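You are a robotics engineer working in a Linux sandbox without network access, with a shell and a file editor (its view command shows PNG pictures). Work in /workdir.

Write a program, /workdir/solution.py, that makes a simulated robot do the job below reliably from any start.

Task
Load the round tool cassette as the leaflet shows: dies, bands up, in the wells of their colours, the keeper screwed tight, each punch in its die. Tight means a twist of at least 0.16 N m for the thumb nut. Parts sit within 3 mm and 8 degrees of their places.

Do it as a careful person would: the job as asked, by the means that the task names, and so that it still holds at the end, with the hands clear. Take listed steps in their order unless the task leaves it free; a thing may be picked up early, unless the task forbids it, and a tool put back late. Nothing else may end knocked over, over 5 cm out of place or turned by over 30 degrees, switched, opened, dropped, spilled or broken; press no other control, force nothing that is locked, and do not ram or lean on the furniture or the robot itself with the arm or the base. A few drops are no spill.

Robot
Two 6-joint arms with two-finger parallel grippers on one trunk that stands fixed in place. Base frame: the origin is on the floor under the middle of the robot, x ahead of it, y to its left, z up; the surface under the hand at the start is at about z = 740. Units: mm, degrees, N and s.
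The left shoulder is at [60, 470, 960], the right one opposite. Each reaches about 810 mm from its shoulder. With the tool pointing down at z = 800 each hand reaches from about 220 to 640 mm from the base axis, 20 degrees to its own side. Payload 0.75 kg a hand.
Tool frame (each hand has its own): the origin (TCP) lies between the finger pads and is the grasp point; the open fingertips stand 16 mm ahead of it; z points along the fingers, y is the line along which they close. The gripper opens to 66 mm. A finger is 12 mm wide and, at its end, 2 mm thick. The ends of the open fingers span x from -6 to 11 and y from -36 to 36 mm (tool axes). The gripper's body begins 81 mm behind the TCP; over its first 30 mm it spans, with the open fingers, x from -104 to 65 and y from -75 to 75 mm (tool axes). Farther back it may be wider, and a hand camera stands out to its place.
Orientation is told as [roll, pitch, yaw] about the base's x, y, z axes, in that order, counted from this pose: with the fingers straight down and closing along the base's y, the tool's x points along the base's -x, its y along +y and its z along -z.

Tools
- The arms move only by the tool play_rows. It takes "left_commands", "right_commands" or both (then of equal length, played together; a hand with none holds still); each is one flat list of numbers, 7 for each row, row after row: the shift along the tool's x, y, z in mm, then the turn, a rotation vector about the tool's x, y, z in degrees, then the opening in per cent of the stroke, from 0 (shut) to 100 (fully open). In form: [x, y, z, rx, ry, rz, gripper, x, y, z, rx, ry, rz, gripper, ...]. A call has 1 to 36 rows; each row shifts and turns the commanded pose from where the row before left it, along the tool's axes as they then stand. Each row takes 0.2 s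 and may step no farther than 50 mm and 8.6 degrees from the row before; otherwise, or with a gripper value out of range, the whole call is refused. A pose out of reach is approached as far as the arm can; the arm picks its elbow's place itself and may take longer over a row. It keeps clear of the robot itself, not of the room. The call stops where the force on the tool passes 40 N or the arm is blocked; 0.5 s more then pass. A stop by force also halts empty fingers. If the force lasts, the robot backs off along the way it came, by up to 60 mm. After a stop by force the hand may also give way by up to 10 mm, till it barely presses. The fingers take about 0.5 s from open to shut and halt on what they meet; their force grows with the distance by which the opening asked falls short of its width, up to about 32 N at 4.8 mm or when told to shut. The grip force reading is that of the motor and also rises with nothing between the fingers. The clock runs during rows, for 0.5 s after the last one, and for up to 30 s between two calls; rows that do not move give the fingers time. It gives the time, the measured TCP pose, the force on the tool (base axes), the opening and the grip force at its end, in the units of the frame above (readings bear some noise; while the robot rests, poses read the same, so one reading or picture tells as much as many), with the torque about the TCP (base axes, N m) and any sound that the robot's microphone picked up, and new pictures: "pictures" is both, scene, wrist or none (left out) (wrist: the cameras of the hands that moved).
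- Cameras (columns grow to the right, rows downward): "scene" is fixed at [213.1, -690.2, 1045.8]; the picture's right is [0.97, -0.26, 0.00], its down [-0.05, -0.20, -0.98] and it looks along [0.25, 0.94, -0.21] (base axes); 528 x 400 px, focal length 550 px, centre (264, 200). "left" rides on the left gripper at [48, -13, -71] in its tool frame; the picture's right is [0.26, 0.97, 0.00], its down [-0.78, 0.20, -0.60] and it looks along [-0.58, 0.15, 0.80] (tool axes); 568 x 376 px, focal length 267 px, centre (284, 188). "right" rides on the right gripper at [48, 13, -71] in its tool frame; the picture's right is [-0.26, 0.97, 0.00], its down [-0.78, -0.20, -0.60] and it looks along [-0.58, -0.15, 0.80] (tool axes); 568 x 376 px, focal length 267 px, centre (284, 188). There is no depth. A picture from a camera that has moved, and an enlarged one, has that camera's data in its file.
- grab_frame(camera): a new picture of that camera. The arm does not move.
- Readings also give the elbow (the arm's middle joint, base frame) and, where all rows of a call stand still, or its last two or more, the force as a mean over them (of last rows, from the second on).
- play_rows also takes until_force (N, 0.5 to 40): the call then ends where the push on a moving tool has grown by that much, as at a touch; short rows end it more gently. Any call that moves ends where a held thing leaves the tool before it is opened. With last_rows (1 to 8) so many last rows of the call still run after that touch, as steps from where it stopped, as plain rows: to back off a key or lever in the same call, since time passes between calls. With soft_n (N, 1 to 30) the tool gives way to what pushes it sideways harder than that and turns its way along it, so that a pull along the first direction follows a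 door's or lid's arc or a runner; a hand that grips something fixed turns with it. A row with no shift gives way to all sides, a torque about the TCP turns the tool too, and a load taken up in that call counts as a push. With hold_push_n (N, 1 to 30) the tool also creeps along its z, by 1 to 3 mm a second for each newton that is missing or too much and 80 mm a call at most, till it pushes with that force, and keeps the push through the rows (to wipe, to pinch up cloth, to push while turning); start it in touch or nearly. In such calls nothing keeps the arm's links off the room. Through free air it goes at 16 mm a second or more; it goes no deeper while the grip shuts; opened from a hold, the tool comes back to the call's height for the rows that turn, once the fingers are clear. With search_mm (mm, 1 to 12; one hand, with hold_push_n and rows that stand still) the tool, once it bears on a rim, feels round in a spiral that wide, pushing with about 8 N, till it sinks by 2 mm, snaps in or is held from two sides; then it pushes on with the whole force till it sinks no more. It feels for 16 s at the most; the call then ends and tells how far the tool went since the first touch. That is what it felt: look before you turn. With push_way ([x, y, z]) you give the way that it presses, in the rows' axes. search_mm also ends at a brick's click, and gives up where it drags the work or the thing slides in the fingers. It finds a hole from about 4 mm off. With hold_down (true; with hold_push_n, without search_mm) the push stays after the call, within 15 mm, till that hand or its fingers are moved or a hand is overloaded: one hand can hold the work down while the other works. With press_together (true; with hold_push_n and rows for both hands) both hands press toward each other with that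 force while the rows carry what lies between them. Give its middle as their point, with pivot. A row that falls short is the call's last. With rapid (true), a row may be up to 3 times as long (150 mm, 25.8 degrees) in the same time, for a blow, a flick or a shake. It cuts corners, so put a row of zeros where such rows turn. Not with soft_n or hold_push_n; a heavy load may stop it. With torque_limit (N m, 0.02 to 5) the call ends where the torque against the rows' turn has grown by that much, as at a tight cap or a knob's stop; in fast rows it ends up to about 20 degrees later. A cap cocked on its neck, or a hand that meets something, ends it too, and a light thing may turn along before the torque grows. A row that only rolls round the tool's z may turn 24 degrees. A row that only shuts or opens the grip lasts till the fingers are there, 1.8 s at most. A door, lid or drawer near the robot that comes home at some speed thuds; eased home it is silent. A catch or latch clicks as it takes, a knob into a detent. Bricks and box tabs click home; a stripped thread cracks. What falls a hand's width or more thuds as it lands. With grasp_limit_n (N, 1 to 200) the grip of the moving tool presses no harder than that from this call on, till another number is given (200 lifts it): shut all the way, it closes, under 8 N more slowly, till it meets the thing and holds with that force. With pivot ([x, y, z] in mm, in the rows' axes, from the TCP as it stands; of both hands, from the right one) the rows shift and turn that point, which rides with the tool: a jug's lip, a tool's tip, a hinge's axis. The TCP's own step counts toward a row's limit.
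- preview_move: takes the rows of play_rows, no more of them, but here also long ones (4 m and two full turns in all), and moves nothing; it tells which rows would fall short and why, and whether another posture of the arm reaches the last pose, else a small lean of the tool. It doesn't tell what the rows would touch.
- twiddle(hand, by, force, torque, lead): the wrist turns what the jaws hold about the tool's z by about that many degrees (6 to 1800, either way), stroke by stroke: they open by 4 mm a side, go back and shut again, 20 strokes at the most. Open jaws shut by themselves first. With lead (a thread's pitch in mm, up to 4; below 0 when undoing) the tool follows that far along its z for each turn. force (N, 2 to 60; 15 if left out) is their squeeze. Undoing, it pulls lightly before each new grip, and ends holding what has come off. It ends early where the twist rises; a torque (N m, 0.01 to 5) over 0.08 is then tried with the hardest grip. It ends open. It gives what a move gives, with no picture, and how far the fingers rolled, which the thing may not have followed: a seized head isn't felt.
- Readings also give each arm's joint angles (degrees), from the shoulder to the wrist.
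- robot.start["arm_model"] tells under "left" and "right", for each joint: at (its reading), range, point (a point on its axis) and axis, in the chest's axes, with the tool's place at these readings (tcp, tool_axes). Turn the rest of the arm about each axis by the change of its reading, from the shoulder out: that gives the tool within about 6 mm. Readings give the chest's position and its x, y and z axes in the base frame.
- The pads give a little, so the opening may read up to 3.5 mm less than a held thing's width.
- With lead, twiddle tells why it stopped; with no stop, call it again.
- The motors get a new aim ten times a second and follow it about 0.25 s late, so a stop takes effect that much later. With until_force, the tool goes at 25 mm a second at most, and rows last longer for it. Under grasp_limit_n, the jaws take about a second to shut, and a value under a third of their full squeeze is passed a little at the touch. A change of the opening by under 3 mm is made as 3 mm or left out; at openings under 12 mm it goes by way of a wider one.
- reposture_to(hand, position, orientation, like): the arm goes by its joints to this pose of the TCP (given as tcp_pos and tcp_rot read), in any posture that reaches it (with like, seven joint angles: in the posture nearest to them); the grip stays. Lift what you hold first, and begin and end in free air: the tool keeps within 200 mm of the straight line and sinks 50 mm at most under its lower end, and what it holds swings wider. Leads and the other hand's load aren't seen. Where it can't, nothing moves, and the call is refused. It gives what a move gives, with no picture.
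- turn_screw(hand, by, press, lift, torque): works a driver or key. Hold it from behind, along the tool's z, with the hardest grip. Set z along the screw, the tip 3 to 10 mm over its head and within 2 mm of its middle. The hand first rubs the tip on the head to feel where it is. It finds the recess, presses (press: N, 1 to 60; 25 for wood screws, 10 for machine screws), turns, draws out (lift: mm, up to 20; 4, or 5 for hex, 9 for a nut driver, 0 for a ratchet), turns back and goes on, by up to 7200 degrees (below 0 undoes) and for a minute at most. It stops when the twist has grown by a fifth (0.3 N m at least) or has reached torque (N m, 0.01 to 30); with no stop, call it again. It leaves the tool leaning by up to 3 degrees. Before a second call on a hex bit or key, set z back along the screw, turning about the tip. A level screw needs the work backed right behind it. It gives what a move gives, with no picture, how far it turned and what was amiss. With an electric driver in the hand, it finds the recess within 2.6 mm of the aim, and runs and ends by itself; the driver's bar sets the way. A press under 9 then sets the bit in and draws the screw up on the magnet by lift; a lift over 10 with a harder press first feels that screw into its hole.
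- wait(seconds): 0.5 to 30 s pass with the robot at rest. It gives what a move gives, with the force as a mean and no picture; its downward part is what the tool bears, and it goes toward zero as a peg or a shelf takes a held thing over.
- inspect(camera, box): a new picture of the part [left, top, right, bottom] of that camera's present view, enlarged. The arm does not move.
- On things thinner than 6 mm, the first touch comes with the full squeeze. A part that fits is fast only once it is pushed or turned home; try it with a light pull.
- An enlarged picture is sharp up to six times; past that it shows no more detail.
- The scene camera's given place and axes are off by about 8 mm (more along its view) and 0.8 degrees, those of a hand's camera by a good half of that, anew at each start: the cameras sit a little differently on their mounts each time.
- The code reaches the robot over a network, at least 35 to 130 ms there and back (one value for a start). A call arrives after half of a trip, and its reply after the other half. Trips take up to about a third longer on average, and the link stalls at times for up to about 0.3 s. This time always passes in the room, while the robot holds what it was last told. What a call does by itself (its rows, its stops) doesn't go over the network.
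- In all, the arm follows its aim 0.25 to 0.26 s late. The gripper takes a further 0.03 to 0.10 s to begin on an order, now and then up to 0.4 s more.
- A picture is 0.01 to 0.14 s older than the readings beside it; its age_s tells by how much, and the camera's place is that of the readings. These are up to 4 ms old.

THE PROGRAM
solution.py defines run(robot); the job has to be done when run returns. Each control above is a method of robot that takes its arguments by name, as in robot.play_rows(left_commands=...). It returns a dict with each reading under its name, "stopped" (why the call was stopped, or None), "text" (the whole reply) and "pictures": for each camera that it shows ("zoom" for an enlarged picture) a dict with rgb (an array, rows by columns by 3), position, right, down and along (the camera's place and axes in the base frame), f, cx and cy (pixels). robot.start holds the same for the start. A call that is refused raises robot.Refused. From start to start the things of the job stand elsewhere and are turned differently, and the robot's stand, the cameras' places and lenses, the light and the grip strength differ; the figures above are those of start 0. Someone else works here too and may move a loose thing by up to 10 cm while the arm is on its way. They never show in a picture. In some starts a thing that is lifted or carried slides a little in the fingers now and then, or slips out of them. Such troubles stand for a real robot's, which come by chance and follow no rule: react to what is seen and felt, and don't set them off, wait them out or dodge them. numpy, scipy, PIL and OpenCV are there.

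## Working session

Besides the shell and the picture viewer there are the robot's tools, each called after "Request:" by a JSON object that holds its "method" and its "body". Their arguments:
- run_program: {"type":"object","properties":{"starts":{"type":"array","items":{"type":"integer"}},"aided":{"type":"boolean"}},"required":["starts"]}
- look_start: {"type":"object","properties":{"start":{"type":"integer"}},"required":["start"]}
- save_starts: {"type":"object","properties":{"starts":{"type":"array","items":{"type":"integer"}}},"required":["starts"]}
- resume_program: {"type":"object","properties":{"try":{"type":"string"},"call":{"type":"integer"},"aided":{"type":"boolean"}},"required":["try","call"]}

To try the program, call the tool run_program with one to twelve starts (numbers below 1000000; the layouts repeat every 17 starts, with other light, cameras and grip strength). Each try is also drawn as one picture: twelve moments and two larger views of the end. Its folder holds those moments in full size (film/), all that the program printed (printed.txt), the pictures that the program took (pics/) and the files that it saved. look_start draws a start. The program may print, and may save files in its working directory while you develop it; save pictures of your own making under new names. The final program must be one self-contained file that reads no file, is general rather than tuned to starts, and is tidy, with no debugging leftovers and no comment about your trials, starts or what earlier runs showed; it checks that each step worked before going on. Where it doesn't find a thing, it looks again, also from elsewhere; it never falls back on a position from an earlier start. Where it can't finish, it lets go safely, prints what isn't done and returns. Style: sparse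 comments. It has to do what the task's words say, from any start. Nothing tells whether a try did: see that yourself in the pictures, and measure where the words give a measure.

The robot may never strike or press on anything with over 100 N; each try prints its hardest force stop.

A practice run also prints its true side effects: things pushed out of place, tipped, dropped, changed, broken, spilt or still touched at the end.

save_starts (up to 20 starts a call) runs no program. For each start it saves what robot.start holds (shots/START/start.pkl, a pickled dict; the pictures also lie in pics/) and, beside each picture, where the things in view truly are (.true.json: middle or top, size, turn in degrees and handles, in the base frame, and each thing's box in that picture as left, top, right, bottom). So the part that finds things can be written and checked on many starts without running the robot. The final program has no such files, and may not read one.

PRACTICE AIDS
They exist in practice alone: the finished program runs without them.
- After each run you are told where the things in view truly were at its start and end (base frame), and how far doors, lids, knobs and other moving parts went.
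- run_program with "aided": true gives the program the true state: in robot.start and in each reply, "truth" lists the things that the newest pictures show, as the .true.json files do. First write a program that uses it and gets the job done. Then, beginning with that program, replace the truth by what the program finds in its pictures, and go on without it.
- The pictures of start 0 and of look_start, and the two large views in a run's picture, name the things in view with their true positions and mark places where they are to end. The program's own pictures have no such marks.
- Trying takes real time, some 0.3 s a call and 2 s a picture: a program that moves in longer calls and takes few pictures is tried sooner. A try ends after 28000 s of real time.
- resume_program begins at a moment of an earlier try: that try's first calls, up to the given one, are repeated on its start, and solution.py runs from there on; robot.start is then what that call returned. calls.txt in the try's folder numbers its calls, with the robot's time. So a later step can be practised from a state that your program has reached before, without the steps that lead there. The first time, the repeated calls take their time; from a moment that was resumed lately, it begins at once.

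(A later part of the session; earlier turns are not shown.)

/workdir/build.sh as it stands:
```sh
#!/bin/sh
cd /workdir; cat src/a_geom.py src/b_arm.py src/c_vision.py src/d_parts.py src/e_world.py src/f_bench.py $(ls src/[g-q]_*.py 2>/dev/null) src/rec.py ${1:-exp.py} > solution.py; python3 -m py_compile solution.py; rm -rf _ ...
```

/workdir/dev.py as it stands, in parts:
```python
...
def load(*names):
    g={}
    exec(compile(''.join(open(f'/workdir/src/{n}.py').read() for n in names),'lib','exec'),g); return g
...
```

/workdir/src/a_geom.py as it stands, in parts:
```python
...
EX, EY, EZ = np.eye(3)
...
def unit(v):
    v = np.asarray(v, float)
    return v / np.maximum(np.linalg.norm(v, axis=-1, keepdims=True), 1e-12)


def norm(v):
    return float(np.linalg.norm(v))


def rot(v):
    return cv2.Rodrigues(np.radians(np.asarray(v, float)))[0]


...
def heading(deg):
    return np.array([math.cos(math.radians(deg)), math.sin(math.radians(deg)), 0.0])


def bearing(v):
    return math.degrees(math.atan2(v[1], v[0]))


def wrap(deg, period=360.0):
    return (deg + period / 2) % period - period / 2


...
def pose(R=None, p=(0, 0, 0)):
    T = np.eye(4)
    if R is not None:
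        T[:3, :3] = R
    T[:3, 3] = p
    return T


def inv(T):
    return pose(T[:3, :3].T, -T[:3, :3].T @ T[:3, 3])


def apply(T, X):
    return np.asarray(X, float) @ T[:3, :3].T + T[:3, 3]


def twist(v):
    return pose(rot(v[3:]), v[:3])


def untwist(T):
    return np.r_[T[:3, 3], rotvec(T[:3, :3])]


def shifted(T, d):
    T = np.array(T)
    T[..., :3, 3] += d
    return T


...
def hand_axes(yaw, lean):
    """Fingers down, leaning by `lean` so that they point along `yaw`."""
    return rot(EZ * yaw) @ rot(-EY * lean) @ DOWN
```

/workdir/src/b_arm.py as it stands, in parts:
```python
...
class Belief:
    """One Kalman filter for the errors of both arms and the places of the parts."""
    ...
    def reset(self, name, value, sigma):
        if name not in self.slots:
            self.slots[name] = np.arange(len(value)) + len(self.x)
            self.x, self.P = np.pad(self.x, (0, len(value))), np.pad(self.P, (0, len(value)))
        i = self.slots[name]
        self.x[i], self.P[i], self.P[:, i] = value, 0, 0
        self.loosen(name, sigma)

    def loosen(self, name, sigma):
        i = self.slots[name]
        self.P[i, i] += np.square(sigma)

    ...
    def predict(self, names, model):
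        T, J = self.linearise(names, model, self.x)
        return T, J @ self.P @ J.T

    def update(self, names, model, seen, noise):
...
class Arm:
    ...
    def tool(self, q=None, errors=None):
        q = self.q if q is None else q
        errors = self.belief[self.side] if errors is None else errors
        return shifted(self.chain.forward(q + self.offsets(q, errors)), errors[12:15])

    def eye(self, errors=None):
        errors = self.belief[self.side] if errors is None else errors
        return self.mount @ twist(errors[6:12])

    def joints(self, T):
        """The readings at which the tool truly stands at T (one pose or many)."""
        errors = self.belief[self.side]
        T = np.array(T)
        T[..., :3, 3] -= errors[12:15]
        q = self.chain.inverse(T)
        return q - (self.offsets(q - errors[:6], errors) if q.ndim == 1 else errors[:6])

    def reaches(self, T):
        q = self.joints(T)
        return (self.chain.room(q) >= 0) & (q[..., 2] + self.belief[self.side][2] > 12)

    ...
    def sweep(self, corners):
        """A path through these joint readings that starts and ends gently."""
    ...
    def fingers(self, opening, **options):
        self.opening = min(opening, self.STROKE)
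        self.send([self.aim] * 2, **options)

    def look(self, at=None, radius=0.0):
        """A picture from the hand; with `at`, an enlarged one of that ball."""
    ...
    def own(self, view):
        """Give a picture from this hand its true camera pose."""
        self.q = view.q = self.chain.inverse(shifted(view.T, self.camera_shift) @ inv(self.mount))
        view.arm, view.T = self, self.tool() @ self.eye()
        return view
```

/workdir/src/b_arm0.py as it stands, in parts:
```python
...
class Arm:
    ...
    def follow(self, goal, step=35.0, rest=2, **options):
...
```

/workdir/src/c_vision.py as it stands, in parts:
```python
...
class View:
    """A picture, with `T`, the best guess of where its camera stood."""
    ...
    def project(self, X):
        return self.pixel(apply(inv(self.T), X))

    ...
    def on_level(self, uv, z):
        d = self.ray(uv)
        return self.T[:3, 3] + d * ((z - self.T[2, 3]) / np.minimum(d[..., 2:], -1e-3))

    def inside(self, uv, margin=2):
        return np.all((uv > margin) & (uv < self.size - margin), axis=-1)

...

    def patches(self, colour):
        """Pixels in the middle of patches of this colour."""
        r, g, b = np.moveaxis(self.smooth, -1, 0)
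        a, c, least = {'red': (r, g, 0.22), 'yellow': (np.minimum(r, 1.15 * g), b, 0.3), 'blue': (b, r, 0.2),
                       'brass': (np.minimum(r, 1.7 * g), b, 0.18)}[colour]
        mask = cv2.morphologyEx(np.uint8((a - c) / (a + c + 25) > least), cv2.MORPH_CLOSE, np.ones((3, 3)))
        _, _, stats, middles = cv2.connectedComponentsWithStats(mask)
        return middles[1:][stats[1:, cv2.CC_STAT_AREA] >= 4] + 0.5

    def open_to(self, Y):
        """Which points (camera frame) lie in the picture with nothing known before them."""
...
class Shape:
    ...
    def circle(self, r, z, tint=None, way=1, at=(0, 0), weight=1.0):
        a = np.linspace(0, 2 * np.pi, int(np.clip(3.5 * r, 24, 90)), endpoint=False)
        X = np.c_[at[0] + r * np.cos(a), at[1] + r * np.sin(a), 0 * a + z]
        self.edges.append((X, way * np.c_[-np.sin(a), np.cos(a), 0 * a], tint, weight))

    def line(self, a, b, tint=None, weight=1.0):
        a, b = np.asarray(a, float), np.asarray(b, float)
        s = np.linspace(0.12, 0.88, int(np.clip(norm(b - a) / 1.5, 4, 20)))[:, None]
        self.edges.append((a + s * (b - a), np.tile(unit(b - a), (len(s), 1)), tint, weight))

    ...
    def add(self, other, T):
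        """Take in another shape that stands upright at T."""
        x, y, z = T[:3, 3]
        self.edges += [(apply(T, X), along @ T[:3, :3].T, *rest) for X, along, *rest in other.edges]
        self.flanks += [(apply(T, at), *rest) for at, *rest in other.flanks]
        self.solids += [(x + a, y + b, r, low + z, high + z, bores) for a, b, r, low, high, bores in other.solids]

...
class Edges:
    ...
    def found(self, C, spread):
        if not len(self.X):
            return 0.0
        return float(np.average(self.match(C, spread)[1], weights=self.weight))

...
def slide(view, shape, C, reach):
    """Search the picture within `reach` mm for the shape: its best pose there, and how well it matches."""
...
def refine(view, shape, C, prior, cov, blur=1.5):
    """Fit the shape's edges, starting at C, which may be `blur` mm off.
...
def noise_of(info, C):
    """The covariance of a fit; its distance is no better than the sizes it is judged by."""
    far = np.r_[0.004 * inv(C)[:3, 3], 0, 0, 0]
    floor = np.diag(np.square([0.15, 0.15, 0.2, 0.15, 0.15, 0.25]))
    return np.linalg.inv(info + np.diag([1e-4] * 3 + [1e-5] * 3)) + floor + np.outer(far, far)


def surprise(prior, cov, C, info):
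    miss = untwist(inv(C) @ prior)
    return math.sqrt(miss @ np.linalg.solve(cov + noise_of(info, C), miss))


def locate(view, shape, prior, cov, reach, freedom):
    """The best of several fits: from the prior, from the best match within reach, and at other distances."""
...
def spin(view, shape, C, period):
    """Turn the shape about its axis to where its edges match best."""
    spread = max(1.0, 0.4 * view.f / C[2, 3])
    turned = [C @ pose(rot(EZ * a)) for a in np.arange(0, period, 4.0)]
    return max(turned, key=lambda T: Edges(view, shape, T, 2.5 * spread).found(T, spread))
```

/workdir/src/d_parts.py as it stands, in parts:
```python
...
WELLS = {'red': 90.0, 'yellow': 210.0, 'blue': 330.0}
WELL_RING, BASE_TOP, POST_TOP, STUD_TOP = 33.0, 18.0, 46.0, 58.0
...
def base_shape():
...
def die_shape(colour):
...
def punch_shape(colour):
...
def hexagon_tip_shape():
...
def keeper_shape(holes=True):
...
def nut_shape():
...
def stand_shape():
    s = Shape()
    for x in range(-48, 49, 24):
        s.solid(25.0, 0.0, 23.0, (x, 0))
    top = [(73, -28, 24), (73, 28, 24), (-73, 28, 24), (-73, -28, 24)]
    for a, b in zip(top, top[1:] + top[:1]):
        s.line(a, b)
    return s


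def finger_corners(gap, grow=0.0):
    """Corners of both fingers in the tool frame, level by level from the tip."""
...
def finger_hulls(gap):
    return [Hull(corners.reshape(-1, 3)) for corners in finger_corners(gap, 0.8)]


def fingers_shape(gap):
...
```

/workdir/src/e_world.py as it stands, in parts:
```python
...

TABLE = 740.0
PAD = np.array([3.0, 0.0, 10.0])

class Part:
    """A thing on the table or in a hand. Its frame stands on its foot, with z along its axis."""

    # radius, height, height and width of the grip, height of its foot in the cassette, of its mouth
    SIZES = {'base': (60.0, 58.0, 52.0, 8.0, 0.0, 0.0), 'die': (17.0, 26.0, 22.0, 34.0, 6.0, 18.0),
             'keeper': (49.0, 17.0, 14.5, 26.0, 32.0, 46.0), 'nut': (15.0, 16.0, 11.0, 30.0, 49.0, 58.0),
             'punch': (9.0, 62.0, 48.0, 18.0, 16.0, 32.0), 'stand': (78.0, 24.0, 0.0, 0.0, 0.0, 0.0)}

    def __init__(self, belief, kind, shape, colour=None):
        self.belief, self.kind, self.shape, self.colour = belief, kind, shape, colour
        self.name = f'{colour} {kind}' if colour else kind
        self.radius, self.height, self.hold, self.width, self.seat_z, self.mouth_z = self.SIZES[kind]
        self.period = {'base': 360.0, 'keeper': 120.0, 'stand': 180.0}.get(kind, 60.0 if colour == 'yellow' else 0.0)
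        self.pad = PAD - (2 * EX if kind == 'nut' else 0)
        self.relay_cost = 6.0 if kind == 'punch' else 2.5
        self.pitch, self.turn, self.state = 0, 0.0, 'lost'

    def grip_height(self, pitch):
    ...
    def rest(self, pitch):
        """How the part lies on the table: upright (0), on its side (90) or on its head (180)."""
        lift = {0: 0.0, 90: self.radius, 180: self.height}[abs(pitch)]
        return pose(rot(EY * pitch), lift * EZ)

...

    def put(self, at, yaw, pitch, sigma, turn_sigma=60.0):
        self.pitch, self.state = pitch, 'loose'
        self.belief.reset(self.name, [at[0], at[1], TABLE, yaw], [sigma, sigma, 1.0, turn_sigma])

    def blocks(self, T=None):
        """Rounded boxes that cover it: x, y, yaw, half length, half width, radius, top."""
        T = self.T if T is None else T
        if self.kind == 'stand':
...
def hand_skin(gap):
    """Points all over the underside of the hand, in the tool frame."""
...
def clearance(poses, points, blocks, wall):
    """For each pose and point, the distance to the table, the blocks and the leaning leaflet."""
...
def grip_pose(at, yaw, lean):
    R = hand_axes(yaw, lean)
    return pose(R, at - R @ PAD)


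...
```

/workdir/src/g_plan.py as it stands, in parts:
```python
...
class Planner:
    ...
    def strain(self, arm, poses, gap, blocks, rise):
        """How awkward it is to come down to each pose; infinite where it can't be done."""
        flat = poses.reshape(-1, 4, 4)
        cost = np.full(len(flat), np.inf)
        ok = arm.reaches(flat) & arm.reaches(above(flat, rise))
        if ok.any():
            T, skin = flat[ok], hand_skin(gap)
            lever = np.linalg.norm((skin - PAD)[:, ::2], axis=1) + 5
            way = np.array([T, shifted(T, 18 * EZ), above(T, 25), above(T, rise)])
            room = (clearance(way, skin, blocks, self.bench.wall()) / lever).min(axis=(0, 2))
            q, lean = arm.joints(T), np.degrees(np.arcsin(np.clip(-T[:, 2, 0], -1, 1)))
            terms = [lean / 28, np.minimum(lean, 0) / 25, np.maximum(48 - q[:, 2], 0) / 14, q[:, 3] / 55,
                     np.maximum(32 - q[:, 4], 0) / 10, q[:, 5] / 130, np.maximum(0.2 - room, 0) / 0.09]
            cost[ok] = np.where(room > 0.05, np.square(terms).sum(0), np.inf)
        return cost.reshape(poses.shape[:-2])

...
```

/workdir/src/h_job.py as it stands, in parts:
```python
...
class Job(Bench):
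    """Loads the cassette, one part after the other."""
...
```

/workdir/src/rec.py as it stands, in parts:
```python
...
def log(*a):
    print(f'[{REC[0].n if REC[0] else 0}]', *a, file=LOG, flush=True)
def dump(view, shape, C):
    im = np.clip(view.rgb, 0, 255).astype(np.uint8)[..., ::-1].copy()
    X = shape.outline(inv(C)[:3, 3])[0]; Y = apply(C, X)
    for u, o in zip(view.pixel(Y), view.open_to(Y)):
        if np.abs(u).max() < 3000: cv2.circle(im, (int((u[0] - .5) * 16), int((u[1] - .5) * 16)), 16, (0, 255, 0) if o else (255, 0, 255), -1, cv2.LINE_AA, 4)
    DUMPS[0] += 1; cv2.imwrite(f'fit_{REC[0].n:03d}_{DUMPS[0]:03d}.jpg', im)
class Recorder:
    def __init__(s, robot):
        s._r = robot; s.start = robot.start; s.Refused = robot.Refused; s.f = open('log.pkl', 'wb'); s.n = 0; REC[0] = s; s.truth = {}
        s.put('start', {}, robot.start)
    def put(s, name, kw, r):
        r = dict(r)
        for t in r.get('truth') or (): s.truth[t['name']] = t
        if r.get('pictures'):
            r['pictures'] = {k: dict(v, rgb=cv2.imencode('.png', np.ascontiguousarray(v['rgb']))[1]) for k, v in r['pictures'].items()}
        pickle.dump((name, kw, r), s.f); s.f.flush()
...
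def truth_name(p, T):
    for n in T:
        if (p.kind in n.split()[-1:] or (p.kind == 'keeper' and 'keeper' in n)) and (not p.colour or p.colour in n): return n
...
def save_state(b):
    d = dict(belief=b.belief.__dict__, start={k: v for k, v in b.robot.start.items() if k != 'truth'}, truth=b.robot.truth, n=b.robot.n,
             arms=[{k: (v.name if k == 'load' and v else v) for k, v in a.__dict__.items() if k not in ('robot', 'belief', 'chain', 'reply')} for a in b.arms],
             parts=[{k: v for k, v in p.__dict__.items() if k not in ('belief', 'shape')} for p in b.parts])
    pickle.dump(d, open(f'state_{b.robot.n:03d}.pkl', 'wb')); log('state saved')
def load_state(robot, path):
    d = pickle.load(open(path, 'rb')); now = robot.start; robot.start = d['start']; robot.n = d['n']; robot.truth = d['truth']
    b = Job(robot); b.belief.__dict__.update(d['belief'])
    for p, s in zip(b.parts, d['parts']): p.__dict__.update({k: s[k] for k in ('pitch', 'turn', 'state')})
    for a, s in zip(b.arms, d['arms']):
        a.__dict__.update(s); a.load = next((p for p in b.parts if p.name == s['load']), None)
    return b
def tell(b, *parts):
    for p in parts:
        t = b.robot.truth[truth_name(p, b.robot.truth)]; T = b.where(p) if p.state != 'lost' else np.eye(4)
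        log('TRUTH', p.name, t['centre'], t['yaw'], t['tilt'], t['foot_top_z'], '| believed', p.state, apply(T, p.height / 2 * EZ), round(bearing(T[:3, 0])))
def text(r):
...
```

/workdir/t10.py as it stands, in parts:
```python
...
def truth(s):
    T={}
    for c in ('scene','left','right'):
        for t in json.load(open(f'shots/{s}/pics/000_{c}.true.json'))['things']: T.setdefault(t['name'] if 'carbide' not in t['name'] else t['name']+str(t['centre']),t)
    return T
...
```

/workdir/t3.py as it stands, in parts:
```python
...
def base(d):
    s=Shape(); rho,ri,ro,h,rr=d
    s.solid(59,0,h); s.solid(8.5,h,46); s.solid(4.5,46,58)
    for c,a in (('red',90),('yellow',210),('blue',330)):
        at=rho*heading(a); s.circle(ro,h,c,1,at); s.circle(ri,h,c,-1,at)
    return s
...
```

```bash
cd /workdir && rm -f src/b_arm0.py && cp -r src /workdir/tmp/src_v1 && python3 - <<'E'
import re
def sub(path, old, new, count=1):
    s=open(path).read(); assert old in s, (path, old[:60]); open(path,'w').write(s.replace(old,new,count))

# vision: patches with size limits
sub('src/c_vision.py','''    def patches(self, colour):
        """Pixels in the middle of patches of this colour."""
''','''    def patches(self, colour, small, large):
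        """Pixels in the middle of patches of this colour whose size (square mm, on the table) is in this range."""
''')
sub('src/c_vision.py','''        return middles[1:][stats[1:, cv2.CC_STAT_AREA] >= 4] + 0.5
''','''        depth = apply(inv(self.T), self.on_level(middles[1:], TABLE + 20))[:, 2]
        size = stats[1:, cv2.CC_STAT_AREA] * (depth / self.f) ** 2
        return middles[1:][(small < size) & (size < large)] + 0.5
''')
sub('src/d_parts.py','''        s.line(a, b)
    return s


def finger_corners''','''        s.line(a, b, 'brass')
    for x, r in ((-45, 7.7), (0, 8.2), (45, 4.2)):
        s.circle(r, 24.0, 'dark', at=(x, 0), weight=0.5)
    return s


def finger_corners''')

# world
sub('src/e_world.py',"{'base': 360.0, 'keeper': 120.0, 'stand': 180.0}","{'base': 360.0, 'keeper': 120.0, 'stand': 360.0}")
sub('src/e_world.py',"""        self.pitch, self.turn, self.state = 0, 0.0, 'lost'
""","""        self.state, self.last = 'lost', None
        self.pitch, self.turn, self.askew = 0, 0.0, None
""")
sub('src/e_world.py','''    def put(self, at, yaw, pitch, sigma, turn_sigma=60.0):
        self.pitch, self.state = pitch, 'loose'
        self.belief.reset(self.name, [at[0], at[1], TABLE, yaw], [sigma, sigma, 1.0, turn_sigma])
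''','''    def put(self, at, yaw, pitch, sigma, turn_sigma=60.0):
        self.pitch, self.state = pitch, 'loose'
        self.belief.reset(self.name, [at[0], at[1], TABLE, yaw], [sigma, sigma, 1.0, turn_sigma])

    def lose(self, near):
        self.state, self.last = 'lost', near
''')
s=open('src/e_world.py').read()
s=re.sub(r'def grip_pose.*?\n\n\n','',s,flags=re.S); 
s=s.replace('''class Part:''','''def pitch_of(T):
    return round(math.degrees(math.acos(np.clip(T[2, 2], -1, 1))) / 90) * 90


class Part:''')
open('src/e_world.py','w').write(s)
E
cat > src/f_bench.py <<'E'
# ---------------------------------------------------------------- seeing and moving

class Bench:
    """The two arms, the parts, and the ways to look at them and to move among them."""

    def __init__(self, robot):
        self.robot, self.belief = robot, Belief()
        self.arms = [Arm(robot, side, self.belief) for side in ('left', 'right')]
        part = lambda *args: Part(self.belief, *args)
        self.base, self.stand = part('base', base_shape()), part('stand', stand_shape())
        self.keeper, self.nut = part('keeper', keeper_shape()), part('nut', nut_shape())
        self.dies = {c: part('die', die_shape(c), c) for c in WELLS}
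        self.punches = {c: part('punch', punch_shape(c), c) for c in ('yellow', 'red', 'blue')}
        self.loading = [*self.dies.values(), self.keeper, self.nut, *self.punches.values()]
        self.parts = [self.base, self.stand, *self.loading]
        self.wall = LEAFLET

    def seat(self, part, turn=None):
        """The part's place in the frame of the base."""
        at = WELL_RING * heading(WELLS[part.colour]) if part.colour else np.zeros(3)
        return pose(rot(EZ * (part.turn if turn is None else turn)), at + part.seat_z * EZ)

    def on_base(self, part):
        return self.seat(part) if part.askew is None else self.seat(part) @ part.askew

    def where(self, part):
        return self.base.T @ self.on_base(part) if part.state == 'seated' else part.T

    def shape_of(self, part):
        """The base is seen together with what sits in it."""
        if part is not self.base:
            return part.shape
        shape = base_shape()
        for p in self.loading:
            if p.state == 'seated':
                shape.add(keeper_shape(holes=False) if p is self.keeper else p.shape, self.on_base(p))
        return shape

    def blocks(self, *without):
        return [block for part in self.parts if part.state in ('loose', 'seated') and part not in without
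                for block in part.blocks(self.where(part))]

    def sight(self, view, part):
        """Tell the view which known things may hide this part."""
        arm = view.arm
        others = [p for p in self.parts if p is not part
                  and (p.state == 'loose' or (p.state == 'seated' and part is not self.base))]
        view.blockers = [(inv(arm.eye()), finger) for finger in finger_hulls(arm.gap)]
        view.blockers += [(inv(view.T) @ self.where(p), p.shape) for p in others]
        if arm.load and arm.load is not part:
            view.blockers.append((inv(arm.eye()) @ arm.grasp, arm.load.shape))
        return view

    def find_camera(self, arm, view):
        """Where the camera sits on the hand, from how it sees the fingers."""
        model = lambda errors: inv(arm.eye(errors))
        prior, cov = self.belief.predict([arm.side], model)
        reach = 3 * math.sqrt(cov[0, 0] + cov[1, 1]) + 1
        C, info, score = locate(view, fingers_shape(arm.gap), prior, cov, reach, 4 * cov + 0.03 * np.eye(6))
        if score > 0.4:
            self.belief.update([arm.side], model, C, noise_of(info, C))
        log('camera', arm.side, round(score, 2), self.belief[arm.side][6:12])

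    def in_camera(self, arm, part):
        model = lambda errors, place: inv(arm.tool(errors=errors) @ arm.eye(errors)) @ part.model(place)
        return [arm.side, part.name], model

    def match(self, view, part, reach):
        """Fit the part near where it is expected: its pose, the information and the score of the fit."""
        names, model = self.in_camera(view.arm, part)
        prior, cov = self.belief.predict(names, model)
        shape, freedom = self.shape_of(part), 4 * cov + np.diag(np.square([5, 5, 3, 0.7, 0.7, 4]))
        C, info, score = locate(self.sight(view, part), shape, prior, cov, reach, freedom)
        if part.period and not part.pitch and part.kind != 'punch' and cov[5, 5] > 25 ** 2:
            C = spin(view, shape, C, part.period)
            C, info, score = refine(view, shape, C, C, freedom, 0.8)
            self.belief.x[self.belief.slots[part.name][3]] += untwist(inv(prior) @ C)[5]
        return C, info, score

    def accept(self, view, part, C, info, score):
        """Tell the filter about a good fit. A part that has moved must not upset what is known of the arm."""
        names, model = self.in_camera(view.arm, part)
        prior, cov = self.belief.predict(names, model)
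        miss, odd = untwist(inv(C) @ prior), surprise(prior, cov, C, info)
        log('fit', part.name, part.pitch, round(score, 2), 'miss', miss, 'surprise', round(odd, 1))
        dump(view, self.shape_of(part), C)
        if score < 0.42:
            return False
        if odd > 4.5:
            self.belief.loosen(part.name, [norm(miss[:3]), norm(miss[:3]), 0, norm(miss[3:])])
            odd = surprise(*self.belief.predict(names, model), C, info)
        if odd > 9:
            return False
        self.belief.update(names, model, C, noise_of(info, C) * max(1, odd / 3.5) ** 2)
        return True

    def observe(self, arm, part, slack=5.0):
        """Look closely at the part where it should be. Gives the view if it is there."""
        cov = self.belief.predict(*self.in_camera(arm, part))[1]
        reach = min(3 * math.sqrt(np.linalg.eigvalsh(cov[:3, :3])[-1]) + slack, 45.0)
        view = arm.look(part.middle, math.hypot(part.radius, part.height / 2) + reach)
        return arm.own(view) if self.accept(view, part, *self.match(view, part, reach)) else None

    def fit_tilted(self, view, part, prior, about, cov, tilts):
        """Fit a part that may have tipped about the pose `about` (its own frame)."""
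        best = locate(view, part.shape, prior, cov, 6.0, cov)
        if best[2] < 0.55:
            starts = [slide(view, part.shape, prior @ about @ pose(rot(tilt)) @ inv(about), 14)[0] for tilt in tilts]
            other = max((refine(view, part.shape, T, T, 9 * cov, 2.0) for T in starts), key=lambda fit: fit[2])
            best = other if other[2] > best[2] + 0.04 else best
        dump(view, part.shape, best[0])
        return best[0], best[2]

    def weigh_up(self, arm):
        """Measure how the held part sits in the fingers. False if it can't be made out."""
        part = arm.load
        middle, size = apply(arm.tool() @ arm.grasp, part.height / 2 * EZ), math.hypot(part.radius, part.height / 2)
        view = self.sight(arm.look(middle, size + 9), part)
        about = pose(arm.grasp[:3, :3].T, apply(inv(arm.grasp), part.pad))
        ways = np.array([untwist(about @ twist(0.01 * way) @ inv(about)) / 0.01 for way in np.diag([3, 0.6, 3, 1, 6, 1])])
        cov = ways.T @ ways + np.diag([0, 0, 0, 0, 0, 4.0])
        C, score = self.fit_tilted(view, part, inv(arm.eye()) @ arm.grasp, about, cov, [EY * a for a in range(-32, 33, 8)])
        log('held', part.name, round(score, 2), untwist(inv(inv(arm.eye()) @ arm.grasp) @ C), 'gap', arm.gap)
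        if score > 0.42:
            arm.grasp = arm.eye() @ C
        return score > 0.42

    def find_flats(self, arm):
        """Measure how the hexagon tip of the held punch is turned."""
        view = self.sight(arm.look(apply(arm.tool() @ arm.grasp, 8 * EZ), 17), arm.load)
        shape, prior = hexagon_tip_shape(), inv(arm.eye()) @ arm.grasp
        C = spin(view, shape, prior, 60)
        C, _, score = refine(view, shape, C, C, np.diag(np.square([0.4, 0.4, 0.6, 0.05, 0.05, 6])), 0.8)
        log('flats', round(score, 2), untwist(inv(prior) @ C))
        dump(view, shape, C)
        if score > 0.3:
            arm.grasp = arm.grasp @ pose(rot(EZ * wrap(untwist(inv(prior) @ C)[5], 60)))

    def use(self, arm):
        for other in self.arms:
            if other is not arm:
                self.park(other)

    def park(self, arm):
        home = pose(hand_axes(-25 * arm.sign, 0), (270, 440 * arm.sign, 1090))
        if norm((arm.tool() - home)[:3, 3]) > 50:
            self.travel(arm, home)

    def travel(self, arm, goal):
        """Rise clear, swing over by the joints and come down to the goal."""
        skin = np.vstack([hand_skin(arm.gap), apply(arm.grasp, arm.load.skin())]) if arm.load else hand_skin(arm.gap)
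        blocks, now, best = self.blocks(), arm.tool(), None
        least = 72 - min((skin @ T[2, :3]).min() for T in (now, goal))
        for level in [0] * (norm((goal - now)[:2, 3]) < 60) + [least + more for more in (0, 25, 60, 110, 170)]:
            ends = []
            for T in (now, goal):
                rise = max(TABLE + level - T[2, 3], 0)
                inward = unit((arm.chain.shoulder - T[:3, 3]) * (1, 1, 0))
                tops = [shifted(T, rise * EZ + k * rise * inward) for k in (0, 0.15, 0.4, 0.8)]
                ends.append(next((top for top in tops if arm.joints(top)[2] > min(22, arm.joints(T)[2] - 0.1)), tops[-1]))
            path = arm.sweep(np.array([arm.q] + [arm.joints(T) for T in (*ends, goal)]))
            poses = np.array([now] + [arm.tool(q) for q in path])
            gaps = clearance(poses, skin, blocks, self.wall).min(1)
            wanted = [gap - 3 + 0.2 * np.linalg.norm(poses[:, :3, 3] - T[:3, 3], axis=1)
                      for gap, T in ((gaps[0], now), (gaps[-1], goal))]
            room = (gaps - np.minimum(np.minimum(*wanted), 22)).min()
            if best is None or room > best[0]:
                best = room, path
            if room >= 0:
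                break
        log('travel', arm.side, goal[:3, 3], 'level', round(level), 'room', round(best[0], 1), 'rows', len(best[1]))
        arm.follow(best[1], rest=2)


E
sed -i 's/^TABLE = 740.0$/TABLE, LEAFLET = 740.0, 570.0/' src/e_world.py
cat > src/g_find.py <<'E'
# ---------------------------------------------------------------- finding the parts

class Finder:
    """Looks over the table for the parts whose places are not known."""

    # a part's coloured patch: its height, how far off its middle may lie, its least and greatest size
    PATCHES = {'die': (19, 22, 8, 900), 'punch': (52, 14, 8, 600), 'nut': (13, 12, 60, 1400), 'stand': (18, 45, 1500, 2e4)}

    def __init__(self, bench):
        self.bench = bench

    def lost(self):
        return [part for part in self.bench.parts if part.state == 'lost']

    def ways(self, part):
        """The ways in which the part may lie: (yaw, pitch)."""
        if part.kind in ('base', 'stand', 'keeper'):
            return [(yaw, 0) for yaw in range(0, int(part.period), 10)]
        return [(0, 0), (0, 180)] + [(yaw, 90) for yaw in range(0, 360, 12)]

    def cues(self, view, part):
        """Pixels at which the part may show, the point of the part that they would be, and how nearly."""
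        if part.kind == 'keeper' or (part.kind == 'base' and self.bench.keeper.state == 'seated'):
            x, y = np.meshgrid(np.arange(200, 700, 50.0), np.arange(-400, 480, 50.0))
            points = np.c_[x.ravel(), y.ravel(), np.full(x.size, TABLE)]
            if part.kind == 'base':
                points = points[np.linalg.norm((points - part.last)[:, :2], axis=1) < 140]
            uv = view.project(points)
            return [(pixel, np.zeros(3), 30) for pixel in uv[view.inside(uv, -10)]]
        if part.kind == 'base':
            return [(pixel, WELL_RING * heading(angle) + BASE_TOP * EZ, 24)
                    for colour, angle in WELLS.items() for pixel in view.patches(colour, 60, 2500)]
        height, reach, *sizes = self.PATCHES[part.kind]
        pixels = view.patches(part.colour or 'brass', *sizes)
        pixels = pixels[self.bench.sight(view, part).open_to(apply(inv(view.T), view.on_level(pixels, TABLE + 25 * (part.kind == 'stand'))))]
        return [(pixel, height * EZ, reach) for pixel in pixels]

    def free(self, view, part, at):
        """Whether the part could stand at this place, and near enough to be made out."""
        blocks = [block[:6] + (2 * TABLE,) for p in self.bench.parts if p.state == 'loose' and p is not part
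                  for block in p.blocks()]
        return (170 < at[0] < 720 and -450 < at[1] < 520 and norm((at - view.T[:3, 3])[:2]) < 340
                and clearance(np.eye(4), at[None] * (1, 1, 0) + TABLE * EZ, blocks, 1e4)[0] > -1)

    def guesses(self, view, part, cue, shape, ways):
        """How well the part matches at the cue in each way: (score, place, yaw, pitch), the best first."""
        (pixel, point, reach), found = cue, []
        for yaw, pitch in ways:
            T = pose(rot(EZ * yaw), TABLE * EZ) @ part.rest(pitch)
            level = apply(T, point)
            T = shifted(T, view.on_level(pixel, level[2]) - level)
            if self.free(view, part, apply(T, point * EZ)):
                C, score = slide(view, shape, inv(view.T) @ T, reach)
                middle = apply(T, point)
                at = T[:3, 3] + view.on_level(view.pixel(apply(C, point)), middle[2]) - middle
                found.append((score, at, yaw, pitch))
        return sorted(found, key=lambda guess: -guess[0])

    def confirm(self, arm, part, point, reach, at):
        """Take a close picture of a likely place and fit the part in each way that it may lie."""
        bench = self.bench
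        view = arm.look(at, part.radius + part.height * (0.9 if part.kind == 'punch' else 0.4) + 10 + norm(point[:2]))
        guesses = self.guesses(view, part, (view.project(at), point, reach), bench.shape_of(part), self.ways(part))
        tried = [g for pitch in (0, 90, 180) for g in [g for g in guesses if g[3] == pitch][:2] if g[0] > 0.6 * guesses[0][0]]
        fits = []
        for _, place, yaw, pitch in tried:
            part.put(place, yaw, pitch, 20.0, 10.0 if pitch == 90 or not part.colour else 60.0)
            fit = bench.match(view, part, 5.0)
            fits.append((fit[2] - 0.04 * (pitch != 0), fit, bench.belief[part.name], pitch))
        if fits:
            score, fit, place, pitch = max(fits, key=lambda fit: fit[0])
            log('confirm', part.name, [(round(f[0], 2), f[3]) for f in fits], place)
            part.put(place, place[3], pitch, 20.0, 15.0)
            if score > 0.48 and bench.accept(view, part, *fit):
                return
            dump(view, bench.shape_of(part), fit[0])
        part.state = 'lost'

    def scan(self, view):
        bench, arm = self.bench, view.arm
        for part in self.lost():
            view = arm.own(view)
            shape, ways = bench.shape_of(part), self.ways(part)
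            if part is bench.keeper:
                shape, ways = keeper_shape(holes=False), ways[:1]
            ranked = [(*best[0], cue) for cue in self.cues(view, part)
                      for best in [self.guesses(view, part, cue, shape, ways)] if best]
            likely = []
            for score, place, yaw, pitch, (_, point, reach) in sorted(ranked, key=lambda guess: -guess[0]):
                at = place + rot(EZ * yaw) @ part.rest(pitch)[:3, :3] @ point
                if score > 0.36 and all(norm(place - other[0]) > 20 for other in likely):
                    likely.append((place, point, reach, view.project(at), at[2]))
                    log('likely', part.name, round(score, 2), place[:2], pitch)
            for _, point, reach, pixel, level in likely[:3]:
                if part.state == 'lost':
                    self.confirm(arm, part, point, reach, view.on_level(pixel, level))

    def viewpoints(self):
        left, right = self.bench.arms
        for part in self.lost():
            if part.last is not None:
                arm = min(self.bench.arms, key=lambda a: norm(a.chain.shoulder - part.last) + 80 * (a.gap < 60))
                for back, aside, lean in ((50, 0, 5), (130, 0, 5), (0, 60, 15), (0, -60, 15)):
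                    yield arm, part.last[0] - back, part.last[1] + aside, lean
        for shift in (0, 110, -110):
            rows = [(250 + abs(shift) / 3, 0), (380 - abs(shift) / 3, 5), (470, 15 + abs(shift) / 10)]
            yield from [(left, x, 220 + shift, lean) for x, lean in rows]
            yield from [(right, x, -130 - shift, lean) for x, lean in rows[::-1]]

    def survey(self):
        """Look from one place after another, first where lost parts were last, till all is found."""
        for arm, x, y, lean in self.viewpoints():
            if not self.lost():
                return
            poses = [pose(hand_axes(0, lean + more), (np.clip(x, 230, 500), y, TABLE + 210)) for more in (0, 10, 20, 30)]
            T = next((T for T in poses if arm.reaches(T)), None)
            if T is not None:
                self.bench.use(arm)
                arm.opening = arm.opening if arm.load else arm.STROKE
                self.bench.travel(arm, T)
                self.scan(arm.look())


E
cat > exp.py <<'E'


def run(robot):
    robot = Recorder(robot)
    b = Job(robot)
    try:
        for arm in b.arms:
            b.find_camera(arm, arm.own(View(robot.start['pictures'][arm.side], arm.gains)))
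            arm.fingers(24)
            b.find_camera(arm, arm.look(apply(arm.tool(), [3, 0, 0]), 36))
        Finder(b).survey()
    finally:
        tell(b, *b.parts); save_state(b)
E
python3 - <<'E'
s=open('/workdir/src/rec.py').read()
s=s.replace("""        t = b.robot.truth[truth_name(p, b.robot.truth)]; T = b.where(p) if p.state != 'lost' else np.eye(4)
        log('TRUTH', p.name, t['centre'], t['yaw'], t['tilt'], t['foot_top_z'], '| believed', p.state, apply(T, p.height / 2 * EZ), round(bearing(T[:3, 0])))""",
"""        t = b.robot.truth.get(truth_name(p, b.robot.truth)); T = b.where(p) if p.state != 'lost' else np.eye(4)
        log('TRUTH', p.name, *([t['centre'], t['yaw'], t['tilt']] if t else []), '| believed', p.state, p.pitch, apply(T, p.height / 2 * EZ), round(bearing(T[:3, 2 if p.pitch == 90 else 0])))""")
s=s.replace("('pitch', 'turn', 'state')","('pitch', 'turn', 'state', 'last', 'askew')")
s=s.replace("f'[{REC[0].n if REC[0] else 0}]'","f'[{REC[0].n if REC[0] else 0} {REC[0].clock if REC[0] else 0:.0f}s]'").replace("s.truth = {}\n","s.truth = {}; s.clock = 0\n").replace("        r = dict(r)\n","        r = dict(r); s.clock = r.get('clock', s.clock)\n")
open('/workdir/src/rec.py','w').write(s)
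E
sed -i 's/self.bench.wall()/self.bench.wall/' src/g_plan.py
./build.sh
```

```text
(no output)
```

Request:
{"method": "run_program", "body": {"starts": [5,13,14], "aided": true}}

```text
start 5: the program ran to its end; ended at 113 s after 137 calls; force stops 0; side effects: none; picture: runs/012_start5/film.png
truly, at the start (base frame, mm): cassette base middle [490.0, 58.0, 769.0], turned -91.0 degrees; red upsetting die middle [403.0, 274.0, 753.0], turned -59.0 degrees; red upsetting punch middle [535.0, -35.0, 771.0], turned 68.0 degrees; yellow hexagon die middle [547.0, 220.0, 753.0], turned 98.0 degrees; yellow hexagon punch middle [635.0, -66.0, 749.0], turned 135.0 degrees; blue piercing die middle [321.0, 139.0, 753.0], turned -144.0 degrees; blue piercing punch middle [527.0, 151.0, 771.0], turned -65.0 degrees; keeper disc middle [366.0, -212.0, 748.0], turned 141.0 degrees; thumb nut middle [333.0, 24.0, 748.0], turned 5.0 degrees; punch stand middle [601.0, -167.0, 752.0], turned -75.0 degrees; carbide segment middle [395.0, -387.0, 754.0], turned 110.0 degrees; carbide segment middle [460.0, -387.0, 754.0], turned -110.0 degrees; carbide segment middle [525.0, -387.0, 754.0], turned 40.0 degrees; carbide segment middle [395.0, -445.0, 754.0], turned -10.0 degrees
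truly, at the end (base frame, mm): cassette base middle [490.0, 58.0, 769.0], turned -91.0 degrees; red upsetting die middle [403.0, 274.0, 753.0], turned -59.0 degrees; red upsetting punch middle [535.0, -35.0, 771.0], turned 68.0 degrees; yellow hexagon die middle [547.0, 220.0, 753.0], turned 98.0 degrees; yellow hexagon punch middle [635.0, -66.0, 749.0], turned 135.0 degrees; blue piercing die middle [321.0, 139.0, 753.0], turned -144.0 degrees; blue piercing punch middle [527.0, 151.0, 771.0], turned -65.0 degrees; keeper disc middle [366.0, -212.0, 748.0], turned 141.0 degrees; thumb nut middle [333.0, 24.0, 748.0], turned 5.0 degrees; punch stand middle [601.0, -167.0, 752.0], turned -75.0 degrees; carbide segment middle [395.0, -387.0, 754.0], turned 110.0 degrees; carbide segment middle [460.0, -387.0, 754.0], turned -110.0 degrees

start 13: the program ran to its end; ended at 121 s after 150 calls; force stops 0; side effects: none; picture: runs/012_start13/film.png
truly, at the start (base frame, mm): cassette base middle [555.0, 68.0, 769.0], turned 110.0 degrees; red upsetting die middle [406.0, 63.0, 753.0], turned -155.0 degrees; red upsetting punch middle [565.0, -253.0, 771.0], turned -66.0 degrees; yellow hexagon die middle [290.0, 74.0, 753.0], turned 132.0 degrees; yellow hexagon punch middle [367.0, -102.0, 771.0], turned -19.0 degrees; blue piercing die middle [350.0, 300.0, 753.0], turned -161.0 degrees; blue piercing punch middle [498.0, -173.0, 771.0], turned -111.0 degrees; keeper disc middle [366.0, -192.0, 748.0], turned -173.0 degrees; thumb nut middle [372.0, 202.0, 748.0], turned 122.0 degrees; punch stand middle [560.0, -135.0, 752.0], turned -90.0 degrees; carbide segment middle [395.0, -387.0, 754.0], turned 110.0 degrees; carbide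 segment middle [460.0, -387.0, 754.0], turned -110.0 degrees; carbide segment middle [395.0, -445.0, 754.0], turned -10.0 degrees; carbide segment middle [525.0, -387.0, 754.0], turned 40.0 degrees
truly, at the end (base frame, mm): cassette base middle [555.0, 68.0, 769.0], turned 110.0 degrees; red upsetting die middle [406.0, 63.0, 753.0], turned -155.0 degrees; red upsetting punch middle [565.0, -253.0, 771.0], turned -66.0 degrees; yellow hexagon die middle [290.0, 74.0, 753.0], turned 132.0 degrees; yellow hexagon punch middle [367.0, -102.0, 771.0], turned -19.0 degrees; blue piercing die middle [350.0, 300.0, 753.0], turned -161.0 degrees; blue piercing punch middle [498.0, -173.0, 771.0], turned -111.0 degrees; keeper disc middle [366.0, -192.0, 748.0], turned -173.0 degrees; thumb nut middle [372.0, 202.0, 748.0], turned 122.0 degrees; punch stand middle [560.0, -135.0, 752.0], turned -90.0 degrees; carbide segment middle [395.0, -387.0, 754.0], turned 110.0 degrees; carbide segment middle [460.0, -387.0, 754.0], turned -110.0 degrees

start 14: the program ran to its end; ended at 43 s after 60 calls; force stops 0; side effects: none; picture: runs/012_start14/film.png
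truly, at the start (base frame, mm): cassette base middle [430.0, 64.0, 769.0], turned 97.0 degrees; red upsetting die middle [303.0, 124.0, 753.0], turned 157.0 degrees; red upsetting punch middle [552.0, 54.0, 771.0], turned 16.0 degrees; yellow hexagon die middle [549.0, 212.0, 753.0], turned 72.0 degrees; yellow hexagon punch middle [583.0, -121.0, 771.0], turned -61.0 degrees; blue piercing die middle [606.0, 46.0, 753.0], turned -172.0 degrees; blue piercing punch middle [457.0, -135.0, 749.0], turned -117.0 degrees; keeper disc middle [344.0, -105.0, 748.0], turned -121.0 degrees; thumb nut middle [454.0, -249.0, 748.0], turned 77.0 degrees; carbide segment middle [345.0, -387.0, 754.0], turned 110.0 degrees; carbide segment middle [410.0, -387.0, 754.0], turned -110.0 degrees; punch stand middle [515.0, -129.0, 752.0], turned -96.0 degrees; carbide segment middle [475.0, -387.0, 754.0], turned 40.0 degrees; carbide segment middle [345.0, -445.0, 754.0], turned -10.0 degrees; carbide segment middle [410.0, -445.0, 754.0], turned 10.0 degrees; carbide segment middle [475.0, -445.0, 754.0], turned 175.0 degrees
truly, at the end (base frame, mm): cassette base middle [430.0, 64.0, 769.0], turned 97.0 degrees; red upsetting die middle [303.0, 124.0, 753.0], turned 157.0 degrees; red upsetting punch middle [552.0, 54.0, 771.0], turned 16.0 degrees; yellow hexagon die middle [549.0, 212.0, 753.0], turned 72.0 degrees; yellow hexagon punch middle [583.0, -121.0, 771.0], turned -61.0 degrees; blue piercing die middle [606.0, 46.0, 753.0], turned -172.0 degrees; blue piercing punch middle [457.0, -135.0, 749.0], turned -117.0 degrees; keeper disc middle [344.0, -105.0, 748.0], turned -121.0 degrees; thumb nut middle [454.0, -249.0, 748.0], turned 77.0 degrees; punch stand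 middle [515.0, -129.0, 752.0], turned -96.0 degrees; carbide segment middle [345.0, -387.0, 754.0], turned 110.0 degrees; carbide segment middle [345.0, -445.0, 754.0], turned -10.0 degrees; carbide segment middle [410.0, -445.0, 754.0], turned 10.0 degrees
```

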